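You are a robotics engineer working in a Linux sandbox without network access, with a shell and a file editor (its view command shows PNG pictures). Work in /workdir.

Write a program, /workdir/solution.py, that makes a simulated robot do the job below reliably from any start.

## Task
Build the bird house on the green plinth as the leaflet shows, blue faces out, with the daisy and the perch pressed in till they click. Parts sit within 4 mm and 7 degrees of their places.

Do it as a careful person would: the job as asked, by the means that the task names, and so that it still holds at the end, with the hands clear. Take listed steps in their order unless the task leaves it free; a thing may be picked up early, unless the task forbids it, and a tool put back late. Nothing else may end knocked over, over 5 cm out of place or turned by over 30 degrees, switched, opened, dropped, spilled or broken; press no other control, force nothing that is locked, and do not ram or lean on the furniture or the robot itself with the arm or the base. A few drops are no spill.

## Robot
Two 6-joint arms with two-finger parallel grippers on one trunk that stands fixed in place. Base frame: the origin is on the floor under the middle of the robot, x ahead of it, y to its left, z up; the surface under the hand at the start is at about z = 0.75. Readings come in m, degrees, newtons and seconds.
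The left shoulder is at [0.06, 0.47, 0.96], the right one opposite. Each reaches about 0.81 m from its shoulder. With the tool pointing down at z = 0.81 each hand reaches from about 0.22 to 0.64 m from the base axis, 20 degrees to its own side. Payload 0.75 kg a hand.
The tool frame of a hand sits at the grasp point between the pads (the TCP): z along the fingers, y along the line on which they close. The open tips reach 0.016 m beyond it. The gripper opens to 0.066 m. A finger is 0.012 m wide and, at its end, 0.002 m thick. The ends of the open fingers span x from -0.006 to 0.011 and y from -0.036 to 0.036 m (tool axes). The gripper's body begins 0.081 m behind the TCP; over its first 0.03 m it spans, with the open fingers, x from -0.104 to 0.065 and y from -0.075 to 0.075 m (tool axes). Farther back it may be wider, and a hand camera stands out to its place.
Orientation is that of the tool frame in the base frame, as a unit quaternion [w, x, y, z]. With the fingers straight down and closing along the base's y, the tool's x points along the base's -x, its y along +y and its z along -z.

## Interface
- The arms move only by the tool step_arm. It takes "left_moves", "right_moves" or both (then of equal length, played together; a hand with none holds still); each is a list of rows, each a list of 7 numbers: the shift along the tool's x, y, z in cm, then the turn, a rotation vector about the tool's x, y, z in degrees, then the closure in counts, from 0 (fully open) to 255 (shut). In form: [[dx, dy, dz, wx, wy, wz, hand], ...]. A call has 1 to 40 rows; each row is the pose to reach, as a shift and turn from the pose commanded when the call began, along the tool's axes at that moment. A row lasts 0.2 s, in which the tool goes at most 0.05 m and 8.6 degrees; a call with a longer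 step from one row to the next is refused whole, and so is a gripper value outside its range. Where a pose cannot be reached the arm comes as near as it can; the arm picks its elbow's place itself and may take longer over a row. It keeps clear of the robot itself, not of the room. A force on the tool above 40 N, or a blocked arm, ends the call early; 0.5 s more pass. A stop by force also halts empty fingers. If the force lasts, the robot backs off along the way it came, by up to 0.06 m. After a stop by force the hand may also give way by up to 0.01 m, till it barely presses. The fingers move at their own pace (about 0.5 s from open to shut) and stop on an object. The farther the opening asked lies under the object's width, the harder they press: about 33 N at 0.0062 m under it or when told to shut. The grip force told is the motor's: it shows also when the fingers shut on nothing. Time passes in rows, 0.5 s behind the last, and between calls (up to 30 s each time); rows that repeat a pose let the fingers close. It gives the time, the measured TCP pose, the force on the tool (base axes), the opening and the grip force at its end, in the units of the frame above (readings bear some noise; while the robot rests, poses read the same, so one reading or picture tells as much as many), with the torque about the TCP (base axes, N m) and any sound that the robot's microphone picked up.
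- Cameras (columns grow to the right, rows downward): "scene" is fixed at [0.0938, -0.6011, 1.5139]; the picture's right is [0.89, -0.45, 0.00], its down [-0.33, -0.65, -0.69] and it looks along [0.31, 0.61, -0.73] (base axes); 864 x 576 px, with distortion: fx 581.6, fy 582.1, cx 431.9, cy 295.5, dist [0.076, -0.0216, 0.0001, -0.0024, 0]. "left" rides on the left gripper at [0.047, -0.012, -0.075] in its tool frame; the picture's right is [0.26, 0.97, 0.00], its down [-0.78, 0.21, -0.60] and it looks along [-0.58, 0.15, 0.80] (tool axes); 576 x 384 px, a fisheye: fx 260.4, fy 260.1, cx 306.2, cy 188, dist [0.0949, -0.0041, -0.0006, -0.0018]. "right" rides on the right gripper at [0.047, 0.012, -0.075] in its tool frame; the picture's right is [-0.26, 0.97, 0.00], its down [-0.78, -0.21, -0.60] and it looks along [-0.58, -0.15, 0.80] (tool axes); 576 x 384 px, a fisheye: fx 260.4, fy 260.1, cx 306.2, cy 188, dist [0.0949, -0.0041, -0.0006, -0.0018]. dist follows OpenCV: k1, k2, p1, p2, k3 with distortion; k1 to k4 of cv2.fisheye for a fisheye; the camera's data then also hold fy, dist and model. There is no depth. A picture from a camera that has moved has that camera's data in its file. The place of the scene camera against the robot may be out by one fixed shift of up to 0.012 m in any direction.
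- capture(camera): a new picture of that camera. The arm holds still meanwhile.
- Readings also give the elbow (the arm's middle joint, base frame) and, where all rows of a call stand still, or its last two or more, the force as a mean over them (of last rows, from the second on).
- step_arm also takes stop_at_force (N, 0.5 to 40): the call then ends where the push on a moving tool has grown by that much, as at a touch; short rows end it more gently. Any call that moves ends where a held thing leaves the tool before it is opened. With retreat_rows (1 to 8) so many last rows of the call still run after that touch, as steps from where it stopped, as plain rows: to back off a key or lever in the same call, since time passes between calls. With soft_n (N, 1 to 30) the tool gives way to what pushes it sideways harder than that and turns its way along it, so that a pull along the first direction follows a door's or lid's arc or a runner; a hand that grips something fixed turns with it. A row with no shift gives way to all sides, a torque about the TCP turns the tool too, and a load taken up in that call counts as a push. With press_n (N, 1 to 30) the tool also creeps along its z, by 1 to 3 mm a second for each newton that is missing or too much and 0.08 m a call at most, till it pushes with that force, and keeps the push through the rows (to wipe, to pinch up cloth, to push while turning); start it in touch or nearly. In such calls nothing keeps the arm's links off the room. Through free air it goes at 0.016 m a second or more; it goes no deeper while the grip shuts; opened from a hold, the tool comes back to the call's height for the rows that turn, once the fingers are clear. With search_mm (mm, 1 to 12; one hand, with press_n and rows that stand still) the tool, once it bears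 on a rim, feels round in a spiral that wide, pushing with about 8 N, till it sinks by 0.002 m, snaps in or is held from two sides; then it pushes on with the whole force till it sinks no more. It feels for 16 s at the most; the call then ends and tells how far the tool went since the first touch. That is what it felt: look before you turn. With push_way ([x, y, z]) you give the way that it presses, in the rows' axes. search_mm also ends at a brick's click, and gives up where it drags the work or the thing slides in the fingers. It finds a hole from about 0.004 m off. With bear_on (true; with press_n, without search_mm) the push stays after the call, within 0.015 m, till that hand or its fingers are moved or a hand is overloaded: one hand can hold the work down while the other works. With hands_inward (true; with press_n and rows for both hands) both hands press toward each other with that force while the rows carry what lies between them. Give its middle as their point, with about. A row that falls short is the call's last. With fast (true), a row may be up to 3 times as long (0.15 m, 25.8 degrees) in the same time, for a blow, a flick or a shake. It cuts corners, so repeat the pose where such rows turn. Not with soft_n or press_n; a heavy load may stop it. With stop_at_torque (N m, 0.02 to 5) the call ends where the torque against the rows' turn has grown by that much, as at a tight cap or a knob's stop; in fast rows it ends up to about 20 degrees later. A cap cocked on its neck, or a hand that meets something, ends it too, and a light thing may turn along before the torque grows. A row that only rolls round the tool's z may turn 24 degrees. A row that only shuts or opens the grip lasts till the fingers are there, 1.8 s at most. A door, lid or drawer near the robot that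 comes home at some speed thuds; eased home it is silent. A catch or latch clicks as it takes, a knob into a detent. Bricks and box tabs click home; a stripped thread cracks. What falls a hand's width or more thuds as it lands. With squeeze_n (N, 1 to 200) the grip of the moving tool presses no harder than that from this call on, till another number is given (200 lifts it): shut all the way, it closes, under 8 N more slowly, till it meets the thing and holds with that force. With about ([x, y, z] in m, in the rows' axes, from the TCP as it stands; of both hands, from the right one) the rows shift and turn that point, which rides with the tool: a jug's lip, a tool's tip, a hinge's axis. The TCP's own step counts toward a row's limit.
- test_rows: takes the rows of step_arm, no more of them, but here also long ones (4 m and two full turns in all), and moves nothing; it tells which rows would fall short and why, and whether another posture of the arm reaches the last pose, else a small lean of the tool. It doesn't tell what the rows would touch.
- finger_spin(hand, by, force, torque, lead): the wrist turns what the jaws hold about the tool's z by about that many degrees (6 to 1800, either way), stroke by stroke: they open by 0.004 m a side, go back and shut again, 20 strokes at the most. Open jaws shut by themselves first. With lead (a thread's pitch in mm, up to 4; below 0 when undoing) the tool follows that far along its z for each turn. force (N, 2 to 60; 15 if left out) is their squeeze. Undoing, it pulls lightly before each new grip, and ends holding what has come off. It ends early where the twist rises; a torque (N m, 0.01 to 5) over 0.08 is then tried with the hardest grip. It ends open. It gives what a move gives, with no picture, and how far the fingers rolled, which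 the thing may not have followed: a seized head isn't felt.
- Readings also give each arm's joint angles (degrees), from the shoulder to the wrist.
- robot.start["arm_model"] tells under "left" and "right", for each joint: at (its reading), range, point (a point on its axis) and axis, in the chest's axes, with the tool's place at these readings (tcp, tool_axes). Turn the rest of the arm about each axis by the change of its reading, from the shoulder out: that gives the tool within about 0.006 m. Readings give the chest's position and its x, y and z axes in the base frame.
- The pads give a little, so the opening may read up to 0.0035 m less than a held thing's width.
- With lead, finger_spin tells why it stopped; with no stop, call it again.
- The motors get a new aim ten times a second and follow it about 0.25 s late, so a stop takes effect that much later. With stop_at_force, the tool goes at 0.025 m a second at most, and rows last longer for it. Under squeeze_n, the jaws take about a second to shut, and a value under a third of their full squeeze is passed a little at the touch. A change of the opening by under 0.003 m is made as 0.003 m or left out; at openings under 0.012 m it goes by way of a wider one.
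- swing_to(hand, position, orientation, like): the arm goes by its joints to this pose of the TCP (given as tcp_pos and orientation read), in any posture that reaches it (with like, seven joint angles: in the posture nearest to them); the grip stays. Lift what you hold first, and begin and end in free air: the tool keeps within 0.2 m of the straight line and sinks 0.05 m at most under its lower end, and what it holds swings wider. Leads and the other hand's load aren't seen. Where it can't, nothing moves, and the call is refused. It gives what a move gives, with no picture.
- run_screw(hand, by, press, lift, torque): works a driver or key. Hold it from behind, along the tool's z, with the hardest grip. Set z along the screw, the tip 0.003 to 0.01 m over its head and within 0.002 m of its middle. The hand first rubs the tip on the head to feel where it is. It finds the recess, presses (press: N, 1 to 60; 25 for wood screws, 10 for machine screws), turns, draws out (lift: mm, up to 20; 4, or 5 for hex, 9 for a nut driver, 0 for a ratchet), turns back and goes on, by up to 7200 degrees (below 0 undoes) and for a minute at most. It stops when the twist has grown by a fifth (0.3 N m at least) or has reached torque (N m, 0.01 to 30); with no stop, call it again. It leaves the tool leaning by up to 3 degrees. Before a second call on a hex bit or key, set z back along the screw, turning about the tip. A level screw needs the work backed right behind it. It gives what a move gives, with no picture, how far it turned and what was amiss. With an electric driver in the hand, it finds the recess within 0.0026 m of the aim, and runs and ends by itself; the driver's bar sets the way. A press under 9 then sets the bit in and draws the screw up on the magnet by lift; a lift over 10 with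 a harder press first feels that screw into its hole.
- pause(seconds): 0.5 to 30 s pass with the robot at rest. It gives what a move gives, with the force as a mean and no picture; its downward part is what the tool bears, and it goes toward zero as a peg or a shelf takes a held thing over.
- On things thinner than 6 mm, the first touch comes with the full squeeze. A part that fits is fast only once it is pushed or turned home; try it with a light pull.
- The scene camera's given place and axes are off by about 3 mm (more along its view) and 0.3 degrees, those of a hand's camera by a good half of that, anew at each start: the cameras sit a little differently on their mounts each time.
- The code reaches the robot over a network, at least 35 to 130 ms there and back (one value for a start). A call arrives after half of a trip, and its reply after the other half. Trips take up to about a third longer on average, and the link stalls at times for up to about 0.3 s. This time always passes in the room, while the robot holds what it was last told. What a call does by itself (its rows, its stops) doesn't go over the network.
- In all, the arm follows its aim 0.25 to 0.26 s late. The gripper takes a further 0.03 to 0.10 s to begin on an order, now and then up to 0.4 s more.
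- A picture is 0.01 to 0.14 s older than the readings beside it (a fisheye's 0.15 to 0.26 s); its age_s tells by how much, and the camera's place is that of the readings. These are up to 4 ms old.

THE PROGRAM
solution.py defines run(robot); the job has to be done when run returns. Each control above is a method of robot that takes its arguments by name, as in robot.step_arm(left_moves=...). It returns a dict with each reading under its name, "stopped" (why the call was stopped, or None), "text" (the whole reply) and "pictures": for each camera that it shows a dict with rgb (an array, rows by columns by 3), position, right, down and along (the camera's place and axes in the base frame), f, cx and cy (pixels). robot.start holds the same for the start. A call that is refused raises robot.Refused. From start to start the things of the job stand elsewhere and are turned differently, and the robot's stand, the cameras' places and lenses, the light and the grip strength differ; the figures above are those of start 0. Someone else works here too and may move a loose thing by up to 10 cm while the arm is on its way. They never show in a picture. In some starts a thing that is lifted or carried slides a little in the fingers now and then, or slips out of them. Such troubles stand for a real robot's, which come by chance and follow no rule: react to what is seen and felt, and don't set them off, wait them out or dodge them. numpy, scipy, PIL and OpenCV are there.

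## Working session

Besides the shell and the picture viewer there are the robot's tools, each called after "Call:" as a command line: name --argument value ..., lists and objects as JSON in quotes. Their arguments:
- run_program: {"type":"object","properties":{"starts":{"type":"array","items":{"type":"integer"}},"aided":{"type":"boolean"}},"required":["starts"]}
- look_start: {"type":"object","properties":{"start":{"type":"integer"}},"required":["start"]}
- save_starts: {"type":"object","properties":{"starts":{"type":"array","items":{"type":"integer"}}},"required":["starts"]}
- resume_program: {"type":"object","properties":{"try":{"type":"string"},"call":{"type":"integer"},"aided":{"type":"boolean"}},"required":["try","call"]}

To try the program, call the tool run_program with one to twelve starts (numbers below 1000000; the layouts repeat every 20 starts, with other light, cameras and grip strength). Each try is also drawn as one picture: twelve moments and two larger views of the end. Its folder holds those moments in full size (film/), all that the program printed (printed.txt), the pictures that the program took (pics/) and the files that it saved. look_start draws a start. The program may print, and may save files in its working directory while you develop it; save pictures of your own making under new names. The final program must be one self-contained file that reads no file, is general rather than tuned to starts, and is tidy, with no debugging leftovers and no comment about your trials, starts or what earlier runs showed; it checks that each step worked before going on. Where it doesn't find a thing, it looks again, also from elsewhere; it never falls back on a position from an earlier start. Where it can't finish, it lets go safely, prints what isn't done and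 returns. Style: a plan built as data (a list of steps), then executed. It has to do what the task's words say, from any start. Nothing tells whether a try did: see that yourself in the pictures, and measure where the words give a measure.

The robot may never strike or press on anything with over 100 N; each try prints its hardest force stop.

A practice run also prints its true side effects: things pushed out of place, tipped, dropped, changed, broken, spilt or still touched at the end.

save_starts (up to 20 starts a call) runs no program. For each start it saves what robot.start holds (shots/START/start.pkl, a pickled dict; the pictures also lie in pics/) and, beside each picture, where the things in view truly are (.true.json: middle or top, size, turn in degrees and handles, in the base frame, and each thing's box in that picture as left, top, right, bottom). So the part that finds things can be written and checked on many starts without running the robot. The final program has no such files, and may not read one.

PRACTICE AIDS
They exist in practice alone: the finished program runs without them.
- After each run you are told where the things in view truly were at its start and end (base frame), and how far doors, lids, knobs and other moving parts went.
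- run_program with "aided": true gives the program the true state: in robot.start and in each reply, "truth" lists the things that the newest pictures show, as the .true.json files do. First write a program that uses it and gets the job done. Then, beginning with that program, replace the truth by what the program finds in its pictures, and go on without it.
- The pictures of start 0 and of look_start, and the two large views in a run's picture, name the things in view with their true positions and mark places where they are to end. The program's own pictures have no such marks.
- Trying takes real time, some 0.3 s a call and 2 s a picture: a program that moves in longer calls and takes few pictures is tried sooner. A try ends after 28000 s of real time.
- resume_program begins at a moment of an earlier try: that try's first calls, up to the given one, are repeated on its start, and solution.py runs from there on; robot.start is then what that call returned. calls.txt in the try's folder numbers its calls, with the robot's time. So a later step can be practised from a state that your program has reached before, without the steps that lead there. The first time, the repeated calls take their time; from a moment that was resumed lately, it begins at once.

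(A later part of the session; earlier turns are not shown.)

```bash
cd /workdir; cat src/00_head.py src/10_geometry.py src/20_shapes.py src/40_belief.py
```

```text
"""Builds the bird house on the green plinth.

Edge models of the parts are fitted to the hand cameras' pictures. One Kalman filter holds where
everything is, along with the arms' errors. Grasps, hand-overs and paths are planned against the
same models. The job itself is the list PLAN at the end of the file. Lengths are in metres, except
in the drawings of the parts, which are in millimetres.
"""
from contextlib import suppress
from copy import copy
from dataclasses import dataclass, replace
from itertools import permutations, product

import cv2
import numpy as np
from scipy.spatial import ConvexHull
from scipy.spatial.transform import Rotation

DEG = np.pi / 180
MM = 1e-3
X, Y, Z = np.eye(3)
SAME = np.eye(4)
TABLE_HEIGHT = 0.75


class Trouble(Exception):
    """A step did not work out."""


class Missing(Trouble):
    """A thing does not show where it was thought to be."""

    def __init__(self, thing):
        super().__init__(f"the {thing.kind} is not where it was")
        self.thing = thing


# A calculation may also fail, where a thing is not as it was modelled.
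MISHAPS = (Trouble, ArithmeticError, LookupError, ValueError)
# ---------------------------------------------------------------------------------------- geometry
# Poses are 4 x 4 matrices, twists are (shift, rotation vector). Both may come in stacks.

CROSS = np.cross(np.eye(3)[None], np.eye(3)[:, None]).reshape(3, 9)


def pose(rotation=np.eye(3), place=(0, 0, 0)):
    rotation, place = np.asarray(rotation), np.asarray(place)
    out = np.zeros(np.broadcast_shapes(rotation.shape[:-2], place.shape[:-1]) + (4, 4))
    out[..., :3, :3], out[..., :3, 3], out[..., 3, 3] = rotation, place, 1
    return out


def shift(place):
    return pose(place=place)


def turn(axis, angle=1.0, about=None):
    vector = np.asarray(axis) * np.asarray(angle, float)[..., None]
    cross, halves = (vector @ CROSS).reshape(vector.shape + (3,)), length(vector)[..., None, None] / np.pi
    out = pose(np.eye(3) + np.sinc(halves) * cross + np.sinc(halves / 2) ** 2 / 2 * cross @ cross)
    return out if about is None else shift(about) @ out @ shift(-np.asarray(about))


def inverse(T):
    back = np.swapaxes(T[..., :3, :3], -1, -2)
    return pose(back, -(back @ T[..., :3, 3:])[..., 0])


def carry(T, points):
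    return points @ np.swapaxes(T[..., :3, :3], -1, -2) + T[..., None, :3, 3]


def motion(twists):
    return shift(twists[..., :3]) @ turn(twists[..., 3:])


def twist(T):
    vector = Rotation.from_matrix(T[..., :3, :3].reshape(-1, 3, 3)).as_rotvec()
    return np.concatenate([T[..., :3, 3], vector.reshape(T.shape[:-2] + (3,))], -1)


def adjoint(T):
    out, R = np.zeros((6, 6)), T[:3, :3]
    out[:3, :3], out[:3, 3:], out[3:, 3:] = R, (T[:3, 3] @ CROSS).reshape(3, 3) @ R, R
    return out


def length(vectors):
    return np.sqrt(np.einsum("...i,...i", vectors, vectors))


def unit(vectors):
    return vectors / (length(vectors)[..., None] + 1e-12)


def apart(A, B, point=(0, 0, 0)):
    """How far a point of a body moves from pose A to pose B, and by what angle the body turns."""
    step = twist(shift(-np.asarray(point)) @ inverse(A) @ B @ shift(point))
    return length(step[..., :3]), length(step[..., 3:])


def between(A, B, steps):
    """The poses on the straight way from A to B, without A."""
    return A @ motion(np.linspace(0, 1, steps + 1)[1:, None] * twist(inverse(A) @ B))


def heading(T):
    return np.arctan2(T[1, 0], T[0, 0])


def wrapped(angle):
    return (angle + np.pi) % (2 * np.pi) - np.pi
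# ------------------------------------------------------------------------------------------ shapes

GREEN, BLUE, RED, YELLOW, WHITE, WOOD, BLACK = range(7)
SHARP, ROUNDED, STRIPE = range(3)
UPRIGHT = turn(X, 90 * DEG)


def rectangle(x, y, width, height):
    return np.array([[-1, -1], [1, -1], [1, 1], [-1, 1]]) * [width / 2, height / 2] + [x, y]


def arc(x, y, radius, degrees):
    angles = np.asarray(degrees) * DEG
    return np.c_[np.cos(angles), np.sin(angles)] * radius + [x, y]


def circle(x, y, radius, corners=20):
    return arc(x, y, radius, np.arange(corners) * 360 / corners)


def mirrored(half):
    """A whole outline from its right half, which is given from the bottom up."""
    return np.array(half + [(-x, y) for x, y in half[::-1] if x], float)


def level(outline, z):
    return np.c_[outline, np.full(len(outline), float(z))]


class Shape:
    """A rigid thing: edges and coloured spots to see it by, convex solids to keep clear of."""

    def __init__(self, spacing=8):
        self.spacing, self.round = spacing, False
        self.edges, self.spots, self.solids, self.skin = [], [], [], []

    def edge(self, frame, a, b, normal_1, normal_2, kind=SHARP):
        R = frame[:3, :3]
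        self.edges.append((*carry(frame, np.array([a, b])), R @ normal_1, R @ normal_2, kind))

    def spot(self, frame, points, normal, colour):
        self.spots += [(p, frame[:3, :3] @ normal, colour) for p in carry(frame, points)]

    def solid(self, corners):
        hull = ConvexHull(corners)
        self.solids.append(np.unique(hull.equations.round(5), axis=0) * [1, 1, 1, MM])
        for face in hull.points[hull.simplices]:
            n = int(length(face - np.roll(face, 1, 0)).max() / self.spacing * 2) + 1
            self.skin += [np.array([i, j, n - i - j]) @ face / n
                          for i in range(n + 1) for j in range(n + 1 - i)]
        self.skin = list(hull.points[hull.vertices]) + self.skin
        return self

    def block(self, outline, z0, z1, frame=SAME):
        return self.solid(carry(frame, np.r_[level(outline, z0), level(outline, z1)]))

    def prism(self, outline, z0, z1, colour, frame=SAME, top=None, pieces=None, sockets=(),
              holes=(), stripes=(), kind=SHARP):
        """An outline drawn out from z0 to z1. Pieces are convex outlines that fill it."""
        outline = np.array(outline, float)
        sides = np.roll(outline, -1, 0) - outline
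        normals = unit(level(sides[:, ::-1] * [1, -1], 0))
        for i, (a, side) in enumerate(zip(outline, sides)):
            self.edge(frame, [*a, z1], [*(a + side), z1], Z, normals[i])
            self.edge(frame, [*a, z0], [*(a + side), z0], -Z, normals[i])
            if np.cross(normals[i - 1], normals[i])[2] > 0:
                self.edge(frame, [*a, z0], [*a, z1], normals[i - 1], normals[i], kind)
            for u, z in product(self.stations(0, length(side)), self.stations(z0, z1)):
                self.spot(frame, level([a + unit(side) * u], z), normals[i], colour)
        for z, normal, paint, cuts in ((z1, Z, colour if top is None else top, [*sockets, *holes]),
                                       (z0, -Z, colour, holes)):
            for cut in cuts:
                for a, b in zip(cut, np.roll(cut, -1, 0)):
                    self.edge(frame, [*a, z], [*b, z], normal, normal)
            grid = product(*(self.stations(*span) for span in zip(outline.min(0), outline.max(0))))
            inner = [p for p in grid if cv2.pointPolygonTest(np.float32(outline), p, True) > 1.5
                     and all(cv2.pointPolygonTest(np.float32(c), p, True) < -2 for c in cuts)]
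            self.spot(frame, level(np.reshape(inner, (-1, 2)), z), normal, paint)
        for a, b in stripes:
            self.edge(frame, [*a, z1], [*b, z1], Z, Z, STRIPE)
        for piece in [outline] if pieces is None else pieces:
            self.block(piece, z0, z1, frame)
        return self

    def lathe(self, profile, colour, corners=16):
        """A profile of (radius, height) pairs, from the bottom up, turned about z."""
        profile, self.round = np.array(profile, float), True
        sides = np.diff(profile, axis=0)
        normals = unit(np.c_[sides[:, 1], 0 * sides[:, 1], -sides[:, 0]])
        points = np.insert(profile, 1, 0, axis=1)
        ahead, half = (turn(Z, k * np.pi / corners)[:3, :3] for k in (2, 1))
        for frame, k in product(turn(Z, np.arange(corners) * 2 * np.pi / corners), range(len(sides))):
            if sides[k, 1]:
                self.edge(frame, points[k], points[k + 1], half.T @ normals[k], half @ normals[k], ROUNDED)
                for u in self.stations(0, length(sides[k])):
                    self.spot(frame, points[k] + unit(points[[k + 1]] - points[k]) * u, normals[k], colour)
            if k and normals[k - 1] @ (points[k + 1] - points[k]) < 0:
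                self.edge(frame, points[k], ahead @ points[k], half @ normals[k - 1], half @ normals[k], ROUNDED)
        return self

    def stations(self, start, end):
        count = max(1, round((end - start) / self.spacing))
        return start + (np.arange(count) + 0.5) * (end - start) / count

    def done(self):
        """Turns the drawing into arrays in metres."""
        if self.edges:
            a, b, self.normal_1, self.normal_2, self.kind = map(np.array, zip(*self.edges))
            self.start, self.end = a * MM, b * MM
            spots, normals, colours = map(np.array, zip(*self.spots))
            bare = self.distance((spots + normals) * MM) > -0.5 * MM
            self.spots, self.spot_normals, self.colours = spots[bare] * MM, normals[bare], colours[bare]
            self.size = length(np.ptp(self.spots, axis=0)) / 2
        skin = np.array(self.skin)
        first = np.unique(np.round(skin / self.spacing), axis=0, return_index=True)[1]
        self.skin = skin[np.union1d(first, ConvexHull(skin).vertices)] * MM
        self.middle = (self.skin.min(0) + self.skin.max(0)) / 2
        self.radius = length(self.skin - self.middle).max()
        return self

    def joined(self, members):
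        """This shape together with others, which are (shape, pose) pairs."""
        whole, members = copy(self), [(self, SAME), *members]
        for name in ("start", "end", "spots", "skin"):
            setattr(whole, name, np.concatenate([carry(T, getattr(s, name)) for s, T in members]))
        for name in ("normal_1", "normal_2", "spot_normals"):
            setattr(whole, name, np.concatenate([getattr(s, name) @ T[:3, :3].T for s, T in members]))
        for name in ("kind", "colours"):
            setattr(whole, name, np.concatenate([getattr(s, name) for s, _ in members]))
        whole.solids = [planes @ inverse(T) for s, T in members for planes in s.solids]
        whole.radius = length(whole.skin - whole.middle).max()
        return whole

    def distance(self, points):
        """No more than the distance of points from the shape; below zero inside it."""
        return np.min([(points @ s[:, :3].T + s[:, 3]).max(-1) for s in self.solids], axis=0)

    def depth(self, origin, rays, grown=0.0):
        """At what multiple of each ray the shape is met first."""
        nearest = np.full(len(rays), np.inf)
        for planes in self.solids:
            height, slope = planes[:, :3] @ origin + planes[:, 3] - grown, rays @ planes[:, :3].T
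            at = -height / np.where(slope == 0, 1e-12, slope)
            enter = np.where(slope < 0, at, 0).max(1)
            leave = np.where(slope < 0, np.inf, at).min(1)
            nearest = np.where(np.maximum(enter, 0) < leave, np.minimum(nearest, enter), nearest)
        return nearest


SOCKETS = [(-50, 65), (50, 65), (-50, -35), (50, -35)]
SLOTS = [(-56, -71), (56, -71)]
POST_RACK = [(40, -40), (40, 40), (105, -40), (105, 40)]
PANEL_RACK = [(-80, -72), (-80, -24), (-80, 24), (-80, 72)]
FENCE_RACK = [(100, 5.5), (100, 58.5)]


def draw_post():
    outline = [(-11, -11), (11, -11), (11, -3.6), (6, -3.6), (6, 3.6), (11, 3.6), (11, 11),
               (3.6, 11), (3.6, 6), (-3.6, 6), (-3.6, 11), (-11, 11)]
    pieces = [rectangle(-2.5, -2.5, 17, 17), rectangle(0, -7.3, 22, 7.4),
              rectangle(-7.3, 0, 7.4, 22), rectangle(7.3, 7.3, 7.4, 7.4)]
    return Shape().prism(outline, 0, 115, WHITE, pieces=pieces)


def draw_wall():
    outline = mirrored([(40, 0), (43, 3), (43, 92), (40, 95)])
    stripes = [((x, 2), (x, 93)) for x in (-26, -8.7, 8.7, 26)]
    return Shape().prism(outline, -3, 3, WOOD, UPRIGHT, top=BLUE, stripes=stripes)


def draw_gable(holes, stripes):
    outline = mirrored([(43, 0), (43, 95), (61, 95), (0, 156)])
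    pieces = [rectangle(0, 50, 86, 100), mirrored([(61, 95), (0, 156)])]
    return Shape().prism(outline, -3, 3, WOOD, UPRIGHT, top=BLUE, pieces=pieces, holes=holes,
                         stripes=[((x, 2), (x, 150 - abs(x))) for x in stripes])


def draw_fence():
    outline = mirrored([(30, 0), (30, 54), (24, 60), (18, 54), (18, 47), (14, 47), (14, 54),
                        (8, 60), (2, 54), (2, 47)])
    picket = mirrored([(6, 0), (6, 54), (0, 60)])
    pieces = [rectangle(0, 23.5, 60, 47)] + [picket + [x, 0] for x in (-24, -8, 8, 24)]
    return Shape(6).prism(outline, -3, 3, WHITE, UPRIGHT, pieces=pieces,
                          holes=[rectangle(x, 33.5, 4, 15) for x in (-16, 0, 16)])


def draw_daisy():
    petals, bore = circle(0, 0, 19, 8), [circle(0, 0, 10.3)]
    outline = np.concatenate([arc(*petal, 8.1, 45 * i + np.linspace(-80, 80, 8)) for i, petal in enumerate(petals)])
    pieces = [petals] + [circle(*petal, 8, 8) for petal in petals]
    shape = Shape(5).prism(outline, 5, 17, YELLOW, pieces=pieces, holes=bore, kind=ROUNDED)
    return shape.prism(circle(0, 0, 13), 0, 5, YELLOW, holes=bore, kind=ROUNDED)


def draw_perch():
    profile = [(0, 0), (4, 0), (4, 5), (7.5, 5), (7.5, 8), (5.6, 9.5), (5.6, 36), (8, 40), (8, 45), (5, 49), (0, 49)]
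    shape = Shape(5).lathe(profile, WHITE)
    for radius, z0, z1 in ((4, 0, 5), (7.5, 5, 8.5), (5.6, 8.5, 36)):
        shape.block(circle(0, 0, radius, 8), z0, z1)
    return shape.solid(np.concatenate([level(circle(0, 0, r, 8), z) for r, z in profile[6:]]))


def draw_roof():
    slope = np.array([(74.5, 0.5), (78, 4), (0, 82), (0, 75)])
    shape = Shape(10).prism(mirrored([(0, 75), (74.5, 0.5), (78, 4), (0, 82)]), -74, 74, RED, UPRIGHT,
                            pieces=[slope, slope * [-1, 1]])
    return shape.prism(rectangle(0, 88, 14, 24), -76, 76, WHITE, UPRIGHT)


def draw_boards():
    left = Shape(20).prism(rectangle(0, 0, 300, 210), 0, 9, WOOD)
    left.prism(rectangle(-80, 0, 110, 176), 9, 31, WOOD).prism(rectangle(72.5, 0, 109, 124), 9, 27, WOOD)
    right = Shape(20).prism(rectangle(0, 0, 300, 210), 0, 9, WOOD).prism(rectangle(100, 31, 76, 86), 9, 23, WOOD)
    right.prism(rectangle(120, -66, 28, 28), 9, 21, WOOD, sockets=[circle(120, -66, 4.6, 12)])
    return left, right


def draw_plinth():
    sockets = [rectangle(*at, 22.3, 22.3) for at in SOCKETS] + [rectangle(*at, 60.4, 6.4) for at in SLOTS]
    return Shape(14).prism(rectangle(0, 0, 190, 170), 0, 26, GREEN, sockets=sockets)


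def draw_leaflet():
    leaflet = Shape(30).prism(rectangle(0, 148.5, 420, 297), -3, 0, WHITE, shift(-96 * Y) @ turn(X, 63 * DEG))
    return leaflet.solid(np.array([(x, y, z) for x in (-210, 210) for y, z in ((-104, 0), (96, 0), (38, 258))]))


def draw_lamp():
    """The lamp is known by its display and its two keys."""
    def rounded(width, depth, radius):
        corners = rectangle(0, 0, width - 2 * radius, depth - 2 * radius)
        return np.concatenate([arc(*at, radius, 90 * i + np.array([180, 210, 240, 270])) for i, at in enumerate(corners)])

    marks = [rectangle(0, -8, 30, 16), circle(-15, -43, 9.3, 12), circle(15, -43, 9.3, 12)]
    lamp = Shape(30).solid(np.r_[level(rounded(224, 196, 45), 0), level(rounded(216, 192, 45), 70),
                                 level(rounded(184, 170, 35), 99)])
    for mark in marks:
        for a, b in zip(mark, np.roll(mark, -1, 0)):
            lamp.edge(SAME, [*a, 99], [*b, 99], Z, Z)
        lamp.spot(SAME, level(0.3 * mark.mean(0) + 0.7 * mark, 99), Z, BLACK)
    lamp.spot(SAME, level(circle(0, -30, 45, 24), 99), Z, WHITE)
    return lamp


SHAPES = {name: shape.done() for name, shape in {
    "plinth": draw_plinth(),
    "post": draw_post(),
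    "wall": draw_wall(),
    "plain gable": draw_gable([], (-26, -8.7, 8.7, 26)),
    "drilled gable": draw_gable([circle(0, 70, 13.7), circle(0, 25, 4.4, 12)], (-26, 26)),
    "fence": draw_fence(),
    "daisy": draw_daisy(),
    "perch": draw_perch(),
    "roof": draw_roof(),
    "leaflet": draw_leaflet(),
    "lamp": draw_lamp(),
    **dict(zip(("left board", "right board"), draw_boards())),
}.items()}
# -------------------------------------------------------------------------------------- estimation

def spread(shifts, turns):
    """Six standard deviations, from millimetres and degrees."""
    return np.r_[np.broadcast_to(shifts, 3) * MM, np.broadcast_to(turns, 3) * DEG]


class Belief:
    """A Kalman filter over the errors of all members. Each member keeps its own mean."""

    def __init__(self):
        self.covariance = np.zeros((0, 0))
        self.members = []

    def enlist(self, member, deviations):
        start = len(self.covariance)
        self.covariance = np.pad(self.covariance, (0, len(deviations)))
        self.covariance[start:, start:] = np.diag(np.square(deviations))
        self.members.append(member)
        return slice(start, len(self.covariance))

    def relation(self, eye, thing):
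        """A thing's pose as seen from another, that pose's Jacobian and its covariance."""
        T = thing.pose()
        rows = adjoint(inverse(T)) @ (thing.jacobian() - eye.jacobian())
        return inverse(eye.pose()) @ T, rows, rows @ self.covariance @ rows.T

    def update(self, eye, thing, measured, information, gradient=np.zeros(6)):
        total = np.zeros(len(self.covariance))
        for _ in range(5):
            expected, rows, covariance = self.relation(eye, thing)
            gain = self.covariance @ rows.T @ np.linalg.inv(np.eye(6) + information @ covariance)
            error = twist(inverse(measured) @ expected) - rows @ total
            step = gain @ (gradient - information @ error) - total
            total += step
            for member in self.members:
                member.correct(step[member.index])
            if np.abs(step).max() < 2e-3:
                break
        self.covariance -= gain @ information @ rows @ self.covariance
        self.covariance = (self.covariance + self.covariance.T) / 2


class Frame:
    """A pose that is estimated against its parent, or against the robot's base if it has none."""

    def __init__(self, belief, parent=None, local=SAME, deviations=np.zeros(6)):
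        self.belief, self.parent, self.local = belief, parent, local
        self.index = belief.enlist(self, deviations)

    def pose(self):
        return self.parent.pose() @ self.local if self.parent else self.local

    def jacobian(self):
        rows = self.parent.jacobian() if self.parent else np.zeros((6, len(self.belief.covariance)))
        rows[:, self.index] += adjoint(self.pose())
        return rows

    def correct(self, step):
        self.local = self.local @ motion(step)

    def fade(self, kept):
        self.belief.covariance[self.index] *= kept
        self.belief.covariance[:, self.index] *= kept

    def loosen(self, deviations, axes=None):
        """Allows for an unseen move, along and about the given axes or else its own."""
        into = np.eye(6) if axes is None else adjoint(inverse(self.pose()) @ axes)
        self.belief.covariance[self.index, self.index] += into * np.square(deviations) @ into.T

    def put(self, parent, T, deviations, axes=None):
        """Starts afresh at pose T in the base frame."""
        self.parent, self.local = parent, inverse(parent.pose()) @ T if parent else T
        self.fade(0)
        self.loosen(deviations, axes)
```

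```bash
cd /workdir; cat src/70_scene.py src/72_search.py src/85_recovery.py src/90_plan.py
```

```text
# --------------------------------------------------------------------------------------- the scene

PARKED = np.array([0, -32, 128, 0, 70, 0]) * DEG
# Things whose shape is only roughly drawn, and how near to them parts are sought.
ROUGH = {"leaflet": 0.016, "lamp": 0.004}
SIGHT = unit(np.array([0, -0.33, 1]))
LEVEL = np.array([1, 1, 0.01, 0.01, 0.01, 1])
# How far a touch moves a thing: in the fingers, on the table, and in a seat or rack.
SLIP = spread([1, 0.2, 1], [0.35, 1.5, 0.35])
SLIDE = spread(1.5, 0.7) * LEVEL
PLAY = spread([0.15, 0.15, 0.6], [0.4, 0.4, 0.3])


class Thing(Frame):
    """A thing on the table.

    Its agreement is the share of its edges that the latest pictures have shown. While it is held, its
    homes are the seats that it may drop into, beginning with the one that it was taken from.
    """

    def __init__(self, belief, kind):
        super().__init__(belief)
        self.kind, self.shape = kind, SHAPES[kind]
        self.known, self.agreement, self.homes = False, 1.0, []

    def put(self, parent, T, deviations, axes=None):
        super().put(parent, T, deviations, axes)
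        self.known, self.agreement = True, 1.0

    def middle(self):
        return carry(self.pose(), self.shape.middle[None])[0]

    def bases(self):
        """The things that this one sits in, from the lowest up."""
        return [*self.parent.bases(), self.parent] if isinstance(self.parent, Thing) else []

    def unsettle(self, times=1.0):
        """Allows for what a touch may have done."""
        if isinstance(self.parent.parent, Linkage):
            self.loosen(times * SLIP, self.parent.pose() @ shift(PAD))
        elif self.bases():
            self.loosen(times * PLAY)
        else:
            self.loosen(times * (spread(1, 1) if self.kind in RESTS else SLIDE))
        if self.kind == "daisy":
            self.loosen(times * spread(0, [0, 0, 2]))


class Photo:
    """A view that is kept for later, with the posture that it was taken in."""

    def __init__(self, scene, arm, view):
        self.arm, self.view, self.read = arm, view, arm.linkage.read
        self.matches = {}
        eye = inverse(arm.camera.pose())
        self.hands = [(shape, eye @ T, grown) for shape, T, grown in scene.hands_in_sight(arm, arm.hand.pose())]

    def shows(self, thing):
        return bool(self.matches.get(thing) and self.matches[thing].good)

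    def sight(self, screens):
        linkage = self.arm.linkage
        eye = inverse(linkage.tool(self.read + linkage.excess(self.read)) @ self.arm.camera.local)
        return self.view, eye, [(shape, eye @ T, grown) for shape, T, grown in screens] + self.hands


def shown(photos, thing):
    """Whether pictures bear out a thing's pose: one does, and the others do not speak against it."""
    matches = [photo.matches[thing] for photo in photos if photo.matches.get(thing)]
    return any(match.good for match in matches) and sum(match.edges * (match.edge_share - 0.42) for match in matches) > 0


class Scene:
    """The arms and the things on the table, as far as the pictures have shown them."""

    def __init__(self, robot):
        self.robot, self.belief = robot, Belief()
        self.arms = [Arm(self, name) for name in ("left", "right")]
        self.table = Frame(self.belief, None, shift(TABLE_HEIGHT * Z), spread([0, 0, 2], 0))
        self.things = []
        self.unseen = [(UNSEEN, SAME)]
        self.dice = np.random.default_rng(0)
        self.clicks = 0

    def call(self, control, **arguments):
        try:
            reply = getattr(self.robot, control)(**arguments)
        except self.robot.Refused as refusal:
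            raise Trouble(f"the robot refused a move: {refusal}") from refusal
        self.clicks += any(sound in str(reply.get("heard")) for sound in ("click", "snap"))
        for arm in self.arms:
            arm.note(reply)

    def add(self, kind):
        self.things.append(Thing(self.belief, kind))
        return self.things[-1]

    def all(self, kind):
        return [thing for thing in self.things if thing.kind == kind]

    def riders(self, base):
        """The things that sit in another, or in one of those."""
        near = [thing for thing in self.things if thing.parent is base]
        return near + [rider for thing in near for rider in self.riders(thing)]

    def other(self, arm):
        return self.arms[arm is self.arms[0]]

    def holder(self):
        return next((arm for arm in self.arms if arm.load), None)

    def fixtures(self, *left_out):
        """What stands on the table, and the table itself."""
        return [(thing.shape, thing.pose()) for thing in self.things if thing.known and thing not in left_out
                and not any(thing is arm.load for arm in self.arms)] + [(TABLE, self.table.pose())] + self.unseen

    def passage(self, arm, *left_out):
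        other = self.other(arm)
        carried = [(other.load.shape, other.load.pose())] if other.load not in (None, *left_out) else []
        return Passage(arm, self.fixtures(*left_out) + other.pieces() + carried, arm.opening,
                       arm.load and (arm.load.shape, arm.load.local))

    def go(self, arm, joints):
        """Brings an arm to a posture. The other arm makes way, unless it has hold of something."""
        if joints is not PARKED and not self.other(arm).grip:
            self.park(self.other(arm))
        way = self.passage(arm).route(arm.joints(), joints, self.dice)
        if way is None:
            raise Trouble(f"the {arm.name} arm has no clear way")
        arm.follow(way)
        if arm.adrift:
            arm.anchor()
            arm.move(arm.linkage.tool(joints))

    def park(self, arm):
        if length(arm.joints() - PARKED) > 5 * DEG:
            self.go(arm, PARKED)

    def open_hand(self, arm, opening=WIDEST):
        """Sets the opening of an empty hand, which first gets out of a tight spot."""
        room = Passage(arm, self.passage(arm).obstacles, np.linspace(0, WIDEST, 6))
        if room.gaps(np.tile(arm.joints(), (6, 1))).min() < 0.01:
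            self.park(arm)
        arm.set_opening(opening)

    def in_sight(self, *left_out):
        """The known things as screens: (shape, pose, by how much it is grown)."""
        return [(thing.shape, thing.pose(), -0.3 * MM) for thing in self.things if thing.known and thing not in left_out]

    def hands_in_sight(self, arm, hand):
        fingers = [(shape, T, 0.7 * MM) for shape, T in arm.linkage.hand_pieces(hand, arm.opening)[1:]]
        return fingers + [(shape, T, 1.5 * MM) for shape, T in self.other(arm).pieces()]

    def screens(self, arm, thing, hand=None):
        """Everything that may hide a thing from an arm's camera, now or from another pose of the hand."""
        hand = arm.hand.pose() if hand is None else hand
        screens = self.in_sight(thing, arm.load) + self.hands_in_sight(arm, hand)
        if arm.load not in (None, thing):
            screens.append((arm.load.shape, hand @ arm.load.local, -0.3 * MM))
        eye = inverse(hand @ arm.camera.local)
        return [(shape, eye @ T, grown) for shape, T, grown in screens]

    def face(self, arm, point, distance, things=(), before=(), places=None, reserved=(), steep=1.5):
        """Brings a camera to where it sees things or places about a point well, in a direction unlike those before.

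        The arm stays out of reserved room, which is given as (shape, pose) pairs.
        """
        if arm.closure and not arm.grip:
            self.open_hand(arm)
        count, dice = 4000, self.dice
        toward = unit(dice.normal(size=(count, 3)) * [1, 1, 0.6] - 1.2 * Z)
        across = unit(np.cross(toward, dice.normal(size=(count, 3))))
        eyes = pose(np.stack([across, np.cross(toward, across), toward], -1),
                    point - toward * distance * dice.uniform(0.9, 1.25, (count, 1)))
        sights = unit(SIGHT + dice.normal(size=(count, 3)) * [0.15, 0.05, 0])
        joints = arm.linkage.solve(eyes @ turn(np.cross(sights, Z)) @ inverse(arm.camera.local))
        cost = strain(joints) + 0.25 * length(joints - arm.joints()) + steep * toward[:, 2]
        cost += sum(3 * np.exp((toward @ direction - 1) / 0.08) for direction in before)
        best = np.argsort(cost)[:min(300, np.isfinite(cost).sum())]
        best = best[self.passage(arm).gaps(joints[best]) > 0.025]
        best = best[Passage(arm, reserved, arm.opening).gaps(joints[best]) > 0.02][:30]
        for i, thing in product(best, things):
            hand = arm.linkage.tool(joints[i])
            M = inverse(hand @ arm.camera.local) @ thing.pose()
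            seen = arm.lens.outline(thing.shape, M, self.screens(arm, thing, hand), gap=8)[0]
            cost[i] -= 1.5 * np.log(3 + np.exp(-length(carry(thing.pose(), seen) - point) / 0.1).sum())
        for i in () if places is None else best:
            hand = arm.linkage.tool(joints[i])
            seen = arm.lens.visible(carry(inverse(hand @ arm.camera.local), places), self.screens(arm, None, hand))
            cost[i] -= 5 * seen.mean()
        for i in best[np.argsort(cost[best])][:3]:
            way = self.passage(arm).route(arm.joints(), joints[i], dice)
            if way is not None:
                arm.follow(way)
                return toward[i]
        if distance < 0.4:
            return self.face(arm, point, 1.3 * distance, things, before, places, reserved, steep)
        raise Trouble(f"the {arm.name} camera finds no place to look from")

    def observe(self, arms, doubtful=()):
        """Takes a picture with each arm and tracks all things of exact shape. The doubtful are sought more widely."""
        self.call("pause", seconds=1)
        photos = [Photo(self, arm, View(self.robot.capture(camera=arm.name)["pictures"][arm.name], arm.cast)) for arm in arms]
        doubtful = [each for thing in doubtful for each in (*thing.bases(), thing)]
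        for thing in dict.fromkeys(doubtful + self.things):
            if thing.known and thing.kind not in ROUGH:
                if thing in doubtful:
                    self.seek(photos, thing)
                for photo in photos:
                    if thing not in photo.matches:
                        self.learn(photo, thing, self.match(photo, thing))
        return photos

    def seek(self, photos, thing):
        """Doubts a thing's place more and more till it shows plainly. Keeps the best fit and the doubt that it took."""
        sure, fits = self.belief.covariance, []
        shaky = [thing] + [base for base in thing.bases() if not shown(photos, base)]
        for penalty, doubt in enumerate((0, 3, 8)):
            self.belief.covariance = sure.copy()
            for each in shaky:
                each.unsettle(doubt)
            matches = [(photo, match) for photo in photos if (match := self.match(photo, thing))]
            fits += [(match.score - penalty, photo, match, self.belief.covariance) for photo, match in matches if match.good]
            if fits and sum(match.edges * (0.65 - match.edge_share) for _, match in matches) < 3:
                break
        self.belief.covariance = sure
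        if fits:
            _, photo, match, self.belief.covariance = max(fits, key=lambda fit: fit[0])
            self.learn(photo, thing, match)

    def match(self, photo, thing):
        """Fits a thing near where it is expected."""
        view, shape = photo.view, thing.shape
        expected, _, covariance = self.belief.relation(photo.arm.camera, thing)
        screens, gap = self.screens(photo.arm, thing), 2 if shape.round else 4
        points = view.outline(shape, expected, screens, 2 * gap)[0]
        if len(points) < 8:
            return None
        covariance = covariance + np.diag(spread(0.02, 0.01) ** 2)

        def guesses(count):
            return expected @ motion(self.dice.multivariate_normal(np.zeros(6), covariance, count))

        blur, starts = np.percentile(length(view.project(carry(guesses(40), points)).std(0)), 80), [expected]
        if blur > 2.5:
            starts += [*shortlist(shape, guesses(int(min(200 * blur, 5000)) + 500), [(view, SAME, screens)], 4, 0.003 + 0.04 * shape.size)]
        reaches = (5, 3.5, 2.5, 2) if blur > 1.2 else (3, 2)
        return max((view.fit(shape, M, expected, covariance, screens, reaches, gap) for M in starts), key=lambda match: match.score)

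    def learn(self, photo, thing, match):
        photo.matches[thing] = match
        if match:
            thing.agreement += (match.edge_share - thing.agreement) * match.edges / (match.edges + 250)
        if match and match.good:
            self.belief.update(photo.arm.camera, thing, match.pose, match.information, match.gradient)
# -------------------------------------------------------------------------------- looking for things

def lying(height, *turns):
    return [shift(height * MM * Z) @ T for T in turns]


QUARTERS = turn(Z, np.arange(4) * 90 * DEG)
# How each loose part can rest on a level surface, and after how many degrees it looks the same.
RESTS = {
    "roof": ([SAME], 180),
    "daisy": ([SAME, *lying(17, turn(X, np.pi))], 45),
    "perch": (lying(7.7, UPRIGHT), 360),
    "post": ([SAME, *lying(11, *UPRIGHT @ QUARTERS)], 360),
    **{kind: (lying(3, UPRIGHT, UPRIGHT.T), 360) for kind in ("wall", "plain gable", "drilled gable", "fence")},
}
PERCH_BLOCK = shift(np.array([120, -66, 16]) * MM)
TABLE_EDGE = 0.2


def ground(scene, thing, centre, reach, step):
    """A grid of the places within reach of a centre where a thing could lie."""
    xy = centre[:2] + np.array([*product(*(np.arange(-r, r, step) for r in np.broadcast_to(reach, 2)))])
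    places = np.c_[xy, np.full(len(xy), scene.table.pose()[2, 3])]
    heights, tops = np.arange(1, 40, 2) * MM, np.zeros(len(xy))
    for other in scene.things if thing.kind in RESTS else ():
        if other.known and other is not thing:
            gaps = other.shape.distance(carry(inverse(other.pose()), places[:, None] + heights[:, None] * Z))
            top = np.where(gaps < ROUGH[other.kind], np.inf, 0) if other.kind in ROUGH else (gaps < 0) * (heights + MM)
            tops = np.maximum(tops, top.max(1))
    return (places + tops.clip(0, 1)[:, None] * Z)[(tops < 0.035) & (xy[:, 0] > TABLE_EDGE)]


def resting_poses(scene, thing, centre, reach):
    """The ways in which a thing may rest within reach of a centre, and how far off the best may be."""
    rests, period = RESTS.get(thing.kind, ([SAME], 360))
    step = 0.003 + 0.06 * thing.shape.size
    angle = min(15 * DEG, 1.5 * step / thing.shape.size)
    centred = [shift(-carry(T, thing.shape.middle[None])[0] * [1, 1, 0]) @ T for T in rests]
    turns = (turn(Z, np.arange(0, period * DEG, angle))[:, None] @ np.array(centred)).reshape(-1, 4, 4)
    poses = (shift(ground(scene, thing, centre, reach, step))[:, None] @ turns).reshape(-1, 4, 4)
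    deviations = np.r_[step / 2, step / 2, 0.002, 8 * DEG, 8 * DEG, angle / 2]
    return poses, deviations * (1 if thing.kind in RESTS else LEVEL)


def axes_of(shape, T):
    """The base frame's axes, at the middle of a shape."""
    return shift(carry(T, shape.middle[None])[..., 0, :])


def evidence(shape, T, deviations, sights):
    """Fits a shape near pose T in several pictures: the total score, and the poses of the good fits."""
    into = adjoint(inverse(T) @ axes_of(shape, T))
    covariance = into * np.square(deviations + spread(1.5, 0.4)) @ into.T
    fits = [(view.fit(shape, eye @ T, eye @ T, covariance, screens, (5, 3.5, 2.5, 2)), eye) for view, eye, screens in sights]
    good = sorted((fit for fit in fits if fit[0].good), key=lambda fit: -fit[0].score)
    return sum(match.score for match, _ in fits), [inverse(eye) @ match.pose for match, eye in good]


def search(scene, thing, photos, centre, reach, shape=None):
    """The places where pictures seem to show a thing at rest, as (score, good fits), the best first."""
    shape = shape or thing.shape
    poses, deviations = resting_poses(scene, thing, centre, reach)
    if not len(poses):
        return []
    sights = [photo.sight(scene.in_sight(thing)) for photo in photos]

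    def scatter(poses):
        axes = axes_of(shape, poses)
        return axes @ motion(scene.dice.normal(size=(len(poses), 6)) * deviations) @ inverse(axes) @ poses

    count = 24 if shape.size < 0.1 else 8
    guesses = [*shortlist(shape, poses, sights, count, 0.012 + 0.03 * shape.size, scatter)]
    guesses += [board.pose() @ PERCH_BLOCK for board in scene.all("right board") if thing.kind == "perch"]
    places = []
    for score, fits in sorted((evidence(shape, T, deviations, sights) for T in guesses), key=lambda find: -find[0]):
        if fits and all(apart(fits[0], other[0], shape.middle)[0] > shape.size for _, other in places):
            places.append((score, fits))
    return places


def set_down(scene, thing, T, doubt=3):
    """Notes that a thing rests at about pose T. A loose part may lie askew on an edge."""
    thing.homes = []
    if thing.shape.round:
        T = T @ turn(Z, np.arctan2(-T[2, 0], T[2, 1]))
    if thing.kind in RESTS:
        thing.put(scene.table, T, spread(doubt, doubt * 0.05 / thing.shape.size), axes_of(thing.shape, T))
    else:
        flat = shift([*T[:2, 3], scene.table.pose()[2, 3]]) @ turn(Z, heading(T))
        thing.put(scene.table, flat, spread(doubt, doubt / 2) * LEVEL)


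def look_round(scene, point, distance, count, things=(), arm=None, places=None, doubtful=()):
    """Pictures from several sides of things or places about a point, by default with the nearer arm."""
    arm, before, photos = arm or scene.arms[int(point[1] < 0)], [], []
    scene.park(scene.other(arm))
    for _ in range(count):
        before.append(scene.face(arm, point, distance, things, before, places))
        photos += scene.observe([arm], doubtful)
    return photos


def look_further(scene, thing, photos, centre, reach):
    """Pictures of the places that the pictures so far show least."""
    places = ground(scene, thing, centre, reach, 0.02) + 0.008 * Z
    if not len(places):
        raise Trouble(f"the {thing.kind} is off the table")
    looks, distance = np.zeros(len(places)), 0.17 + 14 * thing.shape.size ** 2
    for view, eye, screens in (photo.sight(scene.in_sight(thing)) for photo in photos):
        points = carry(eye, places)
        looks += view.visible(points, screens) * np.minimum(1, (1.25 * distance / length(points)) ** 3)
    near = length(places[:, None] - places) < 0.08
    need = 0.4 ** looks * np.exp(-length(places[:, :2] - centre[:2]) / np.max(reach))
    best = np.argmax(near @ need * scene.dice.uniform(0.7, 1, len(places)))
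    wanted = scene.dice.choice(places, 60, p=need * near[best] / (need @ near[best]))
    return look_round(scene, wanted.mean(0), distance, 2, places=wanted)


def locate(scene, thing, centre, reach, photos=(), shape=None):
    """Finds a thing on the table, if need be with more pictures. A small one is then seen from close by."""
    photos, thing.known, refuted, small = list(photos), False, [], thing.shape.size < 0.1
    for attempt in range(10):
        if attempt or not photos:
            photos += look_further(scene, thing, photos, centre, reach)
        latest = photos[-2 if small and attempt else -8:]
        finds = [(score, fits, carry(fits[0], thing.shape.middle[None])[0])
                 for score, fits in search(scene, thing, latest, centre, reach, shape) if score > 2.5]
        for score, fits, middle in [find for find in finds if all(length(find[2] - place) > 0.02 for place in refuted)][:2]:
            if small:
                close = look_round(scene, middle, 0.11 + thing.shape.size, 3, places=carry(fits[0], thing.shape.spots[::8]))
                score, fits = (search(scene, thing, close, middle, 0.015) or [(0, [])])[0]
                refuted.append(middle)
            if score > 8 and len(fits) > 1:
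                return set_down(scene, thing, fits[0])
    raise Trouble(f"the {thing.kind} is nowhere to be seen")
# ------------------------------------------------------------------------------------ after a mishap

def is_there(scene, thing):
    """Whether a thing shows near its place, seen from several sides."""
    thing.agreement = 1.0
    thing.unsettle(2)
    photos = look_round(scene, thing.middle(), 0.12 + 1.5 * thing.shape.size, 3, [thing], doubtful=[thing])
    return sum(photo.shows(thing) for photo in photos) >= 2


def hunt(scene, thing, centre, reach):
    """Searches for a thing, with all that sits in it, and keeps the arms above wherever it may be."""
    riders = scene.riders(thing)
    laden = thing.shape.joined([(rider.shape, inverse(thing.pose()) @ rider.pose()) for rider in riders])
    side = 2 * (reach + thing.shape.size) / MM
    room = Shape(500).block(rectangle(*centre[:2] / MM, side, side), 0, 10 + laden.skin[:, 2].max() / MM).done()
    scene.unseen = [(room, scene.table.pose())]
    for rider in riders:
        rider.known = False
    try:
        locate(scene, thing, centre, reach, shape=laden)
    finally:
        scene.unseen = []
    for rider in riders:
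        rider.known = True


def find_again(scene, thing):
    """Finds a thing that has dropped, or that has been moved, alone or with what it sits in."""
    if thing.known:
        if is_there(scene, thing):
            return
        for base in thing.bases()[:1]:
            if not is_there(scene, base):
                hunt(scene, base, base.middle(), 0.13)
            if is_there(scene, thing) or thing.kind in SNAPPING:
                return
    while thing.homes:
        home, last = thing.homes.pop(), thing.pose()
        thing.put(home.base, home.pose(), spread(1, 2))
        if is_there(scene, thing):
            return
        thing.put(scene.table, last, spread(1, 1))
    hunt(scene, thing, thing.middle(), 0.13)


def review(scene):
    """Looks again for the loose things that the latest pictures do not bear out."""
    for thing in scene.things:
        if thing.known and thing.parent is scene.table and thing.agreement < 0.5:
            find_again(scene, thing)


def recover(scene, trouble):
    """Frees the hands of what they should not hold, and finds what has moved or fallen."""
    lost = [trouble.thing] if isinstance(trouble, Missing) else []
    for arm in scene.arms:
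        if arm.load and arm.empty():
            lose(scene, arm)
        elif arm.load in lost:
            check_hold(scene, arm)
        elif arm.grip and not arm.load:
            let_go(arm)
    for thing in dict.fromkeys(lost + [thing for thing in scene.things if thing.parent and not thing.known]):
        if all(thing is not arm.load for arm in scene.arms):
            find_again(scene, thing)


def put_down(scene, arm):
    """Lowers a held part till it touches: where it was taken from if that can be reached, else on a free spot."""
    part = arm.load
    foot = np.r_[part.middle()[:2], carry(part.pose(), part.shape.skin)[:, 2].min()]
    spots = ground(scene, part, WORKPLACE, (0.15, 0.45), 0.03)
    poses = np.r_[[part.homes[0].pose()], shift(spots[np.argsort(length(spots - foot))] - foot) @ part.pose()]
    joints = arm.linkage.solve(shift(0.035 * Z) @ poses @ inverse(part.local))
    scene.park(scene.other(arm))
    scene.go(arm, joints[np.isfinite(strain(joints)) & (scene.passage(arm).gaps(joints) > 3 * MM)][0])
    arm.send(arm.line(shift(-0.04 * Z) @ arm.hand.pose()), stop_at_force=8)


def stand_back(scene):
    """Puts down what is still held, and draws both hands away."""
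    for arm in sorted(scene.arms, key=lambda arm: arm.load is not None):
        with suppress(*MISHAPS):
            if arm.load:
                put_down(scene, arm)
        with suppress(*MISHAPS):
            if arm.grip:
                let_go(arm)
    for arm in scene.arms * 2:
        with suppress(*MISHAPS):
            scene.park(arm)
# ------------------------------------------------------------------------------------------ the job

@dataclass(eq=False)
class Chore:
    """A step that prepares the work."""
    name: str
    work: object

    def holds(self, scene):
        return True

    def do(self, scene):
        self.work(scene)


@dataclass(eq=False)
class Mount:
    """A step that brings a part of some kind to its place on a base, by some way of fitting."""
    kind: str
    base: str
    place: np.ndarray
    fitting: object

    @property
    def name(self):
        return f"fit a {self.kind} to the {self.base}"

    def seat(self, scene):
        return Seat(scene.all(self.base)[0], self.place)

    def occupant(self, scene, way, angle):
        """The part that is in the seat, within a distance and an angle."""
        seat = self.seat(scene)
        parts = [part for part in scene.all(self.kind) if part.known and part.parent is seat.base]
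        return next((part for part in parts if np.less(seat.error(part), (way, angle)).all()), None)

    def holds(self, scene):
        return self.occupant(scene, 3.2 * MM, 5.5 * DEG) is not None

    def fetch(self, scene, seat):
        """Gets a part into the hand that will fit it. One that is partly in its seat is taken there."""
        depth, grips = FITS[self.kind].depth * MM, GRIPS[self.kind]
        track, part = rising(seat.pose(), 0, depth / 2, depth + 0.012), self.occupant(scene, depth + 0.01, 12 * DEG)
        if part and not scene.holder():
            costs = np.array([holding_costs(scene.fixtures(part), arm, grips, part.pose()[None]) for arm in scene.arms]) + grips.cost
            side, *index = np.unravel_index(costs.argmin(), costs.shape)
            if costs.min() == np.inf:
                raise Trouble(f"no hand can get at the {self.kind}")
            take(scene, scene.arms[side], part, grips[tuple(index)])
        elif not scene.holder():
            fitted = [step.occupant(scene, 0.02, 12 * DEG) for step in PLAN if isinstance(step, Mount)]
            way = way_from_table(scene, [part for part in scene.all(self.kind) if part not in fitted], track)
            if way.part is None:
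                raise Trouble(f"no hand can take the {self.kind}")
            pick_up(scene, way)
        for _ in range(5):
            way = way_from_hand(scene, scene.holder(), track)
            if way.cost == np.inf:
                break
            if way.next_grip is None:
                return way
            seat.withdraw(way.arm)
            hand_over(scene, way)
        raise Trouble(f"the hands find no grip that suits the {self.kind}")

    def do(self, scene):
        seat, part = self.seat(scene), self.occupant(scene, 0.02, 12 * DEG)
        if part and is_there(scene, part) and (self.holds(scene) or self.kind in SNAPPING):
            return
        way = self.fetch(scene, seat)
        seat.local = seat.local @ way.symmetry
        way.arm.grip.cost += SETBACK
        self.fitting(scene, way.arm, seat)
        leave(scene, way.arm, seat)


PLAN = [
    Chore("find the parts", survey),
    Chore("turn the plinth", turn_plinth),
    *(Mount(kind, "plinth", place, insert) for kind, place in FRAMEWORK),
    Mount("perch", "drilled gable", PERCH_HOLE, press_in),
    Mount("daisy", "drilled gable", DAISY_HOLE, press_in),
    *(Mount("fence", "plinth", place, insert) for place in FENCE_SEATS),
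    Mount("roof", "plinth", at(0, 15, 108.5), insert),
]
TRIES = 6


def execute(scene, done):
    """Works through the plan. A step is tried anew if it fails, or if its part is later seen out of place."""
    tries, step = dict.fromkeys(PLAN, 0), None
    while left := [step for step in PLAN if step not in done or (tries[step] < TRIES and not step.holds(scene))]:
        step = step if step and scene.holder() else left[0]
        if tries[step] == TRIES:
            return
        tries[step] += 1
        try:
            if not scene.holder():
                review(scene)
            step.do(scene)
            done.add(step)
        except MISHAPS as trouble:
            print(f"{step.name}: {trouble}")
            for _ in range(3):
                try:
                    recover(scene, trouble)
                    break
                except MISHAPS as again:
                    print(f"while recovering: {again}")


def run(robot):
    scene, done = Scene(robot), set()
    try:
        execute(scene, done)
    finally:
        stand_back(scene)
    left = [step.name for step in PLAN if step not in done or not step.holds(scene)]
    print(f"Not done: {'; '.join(left)}." if left else "The bird house is built.")
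```

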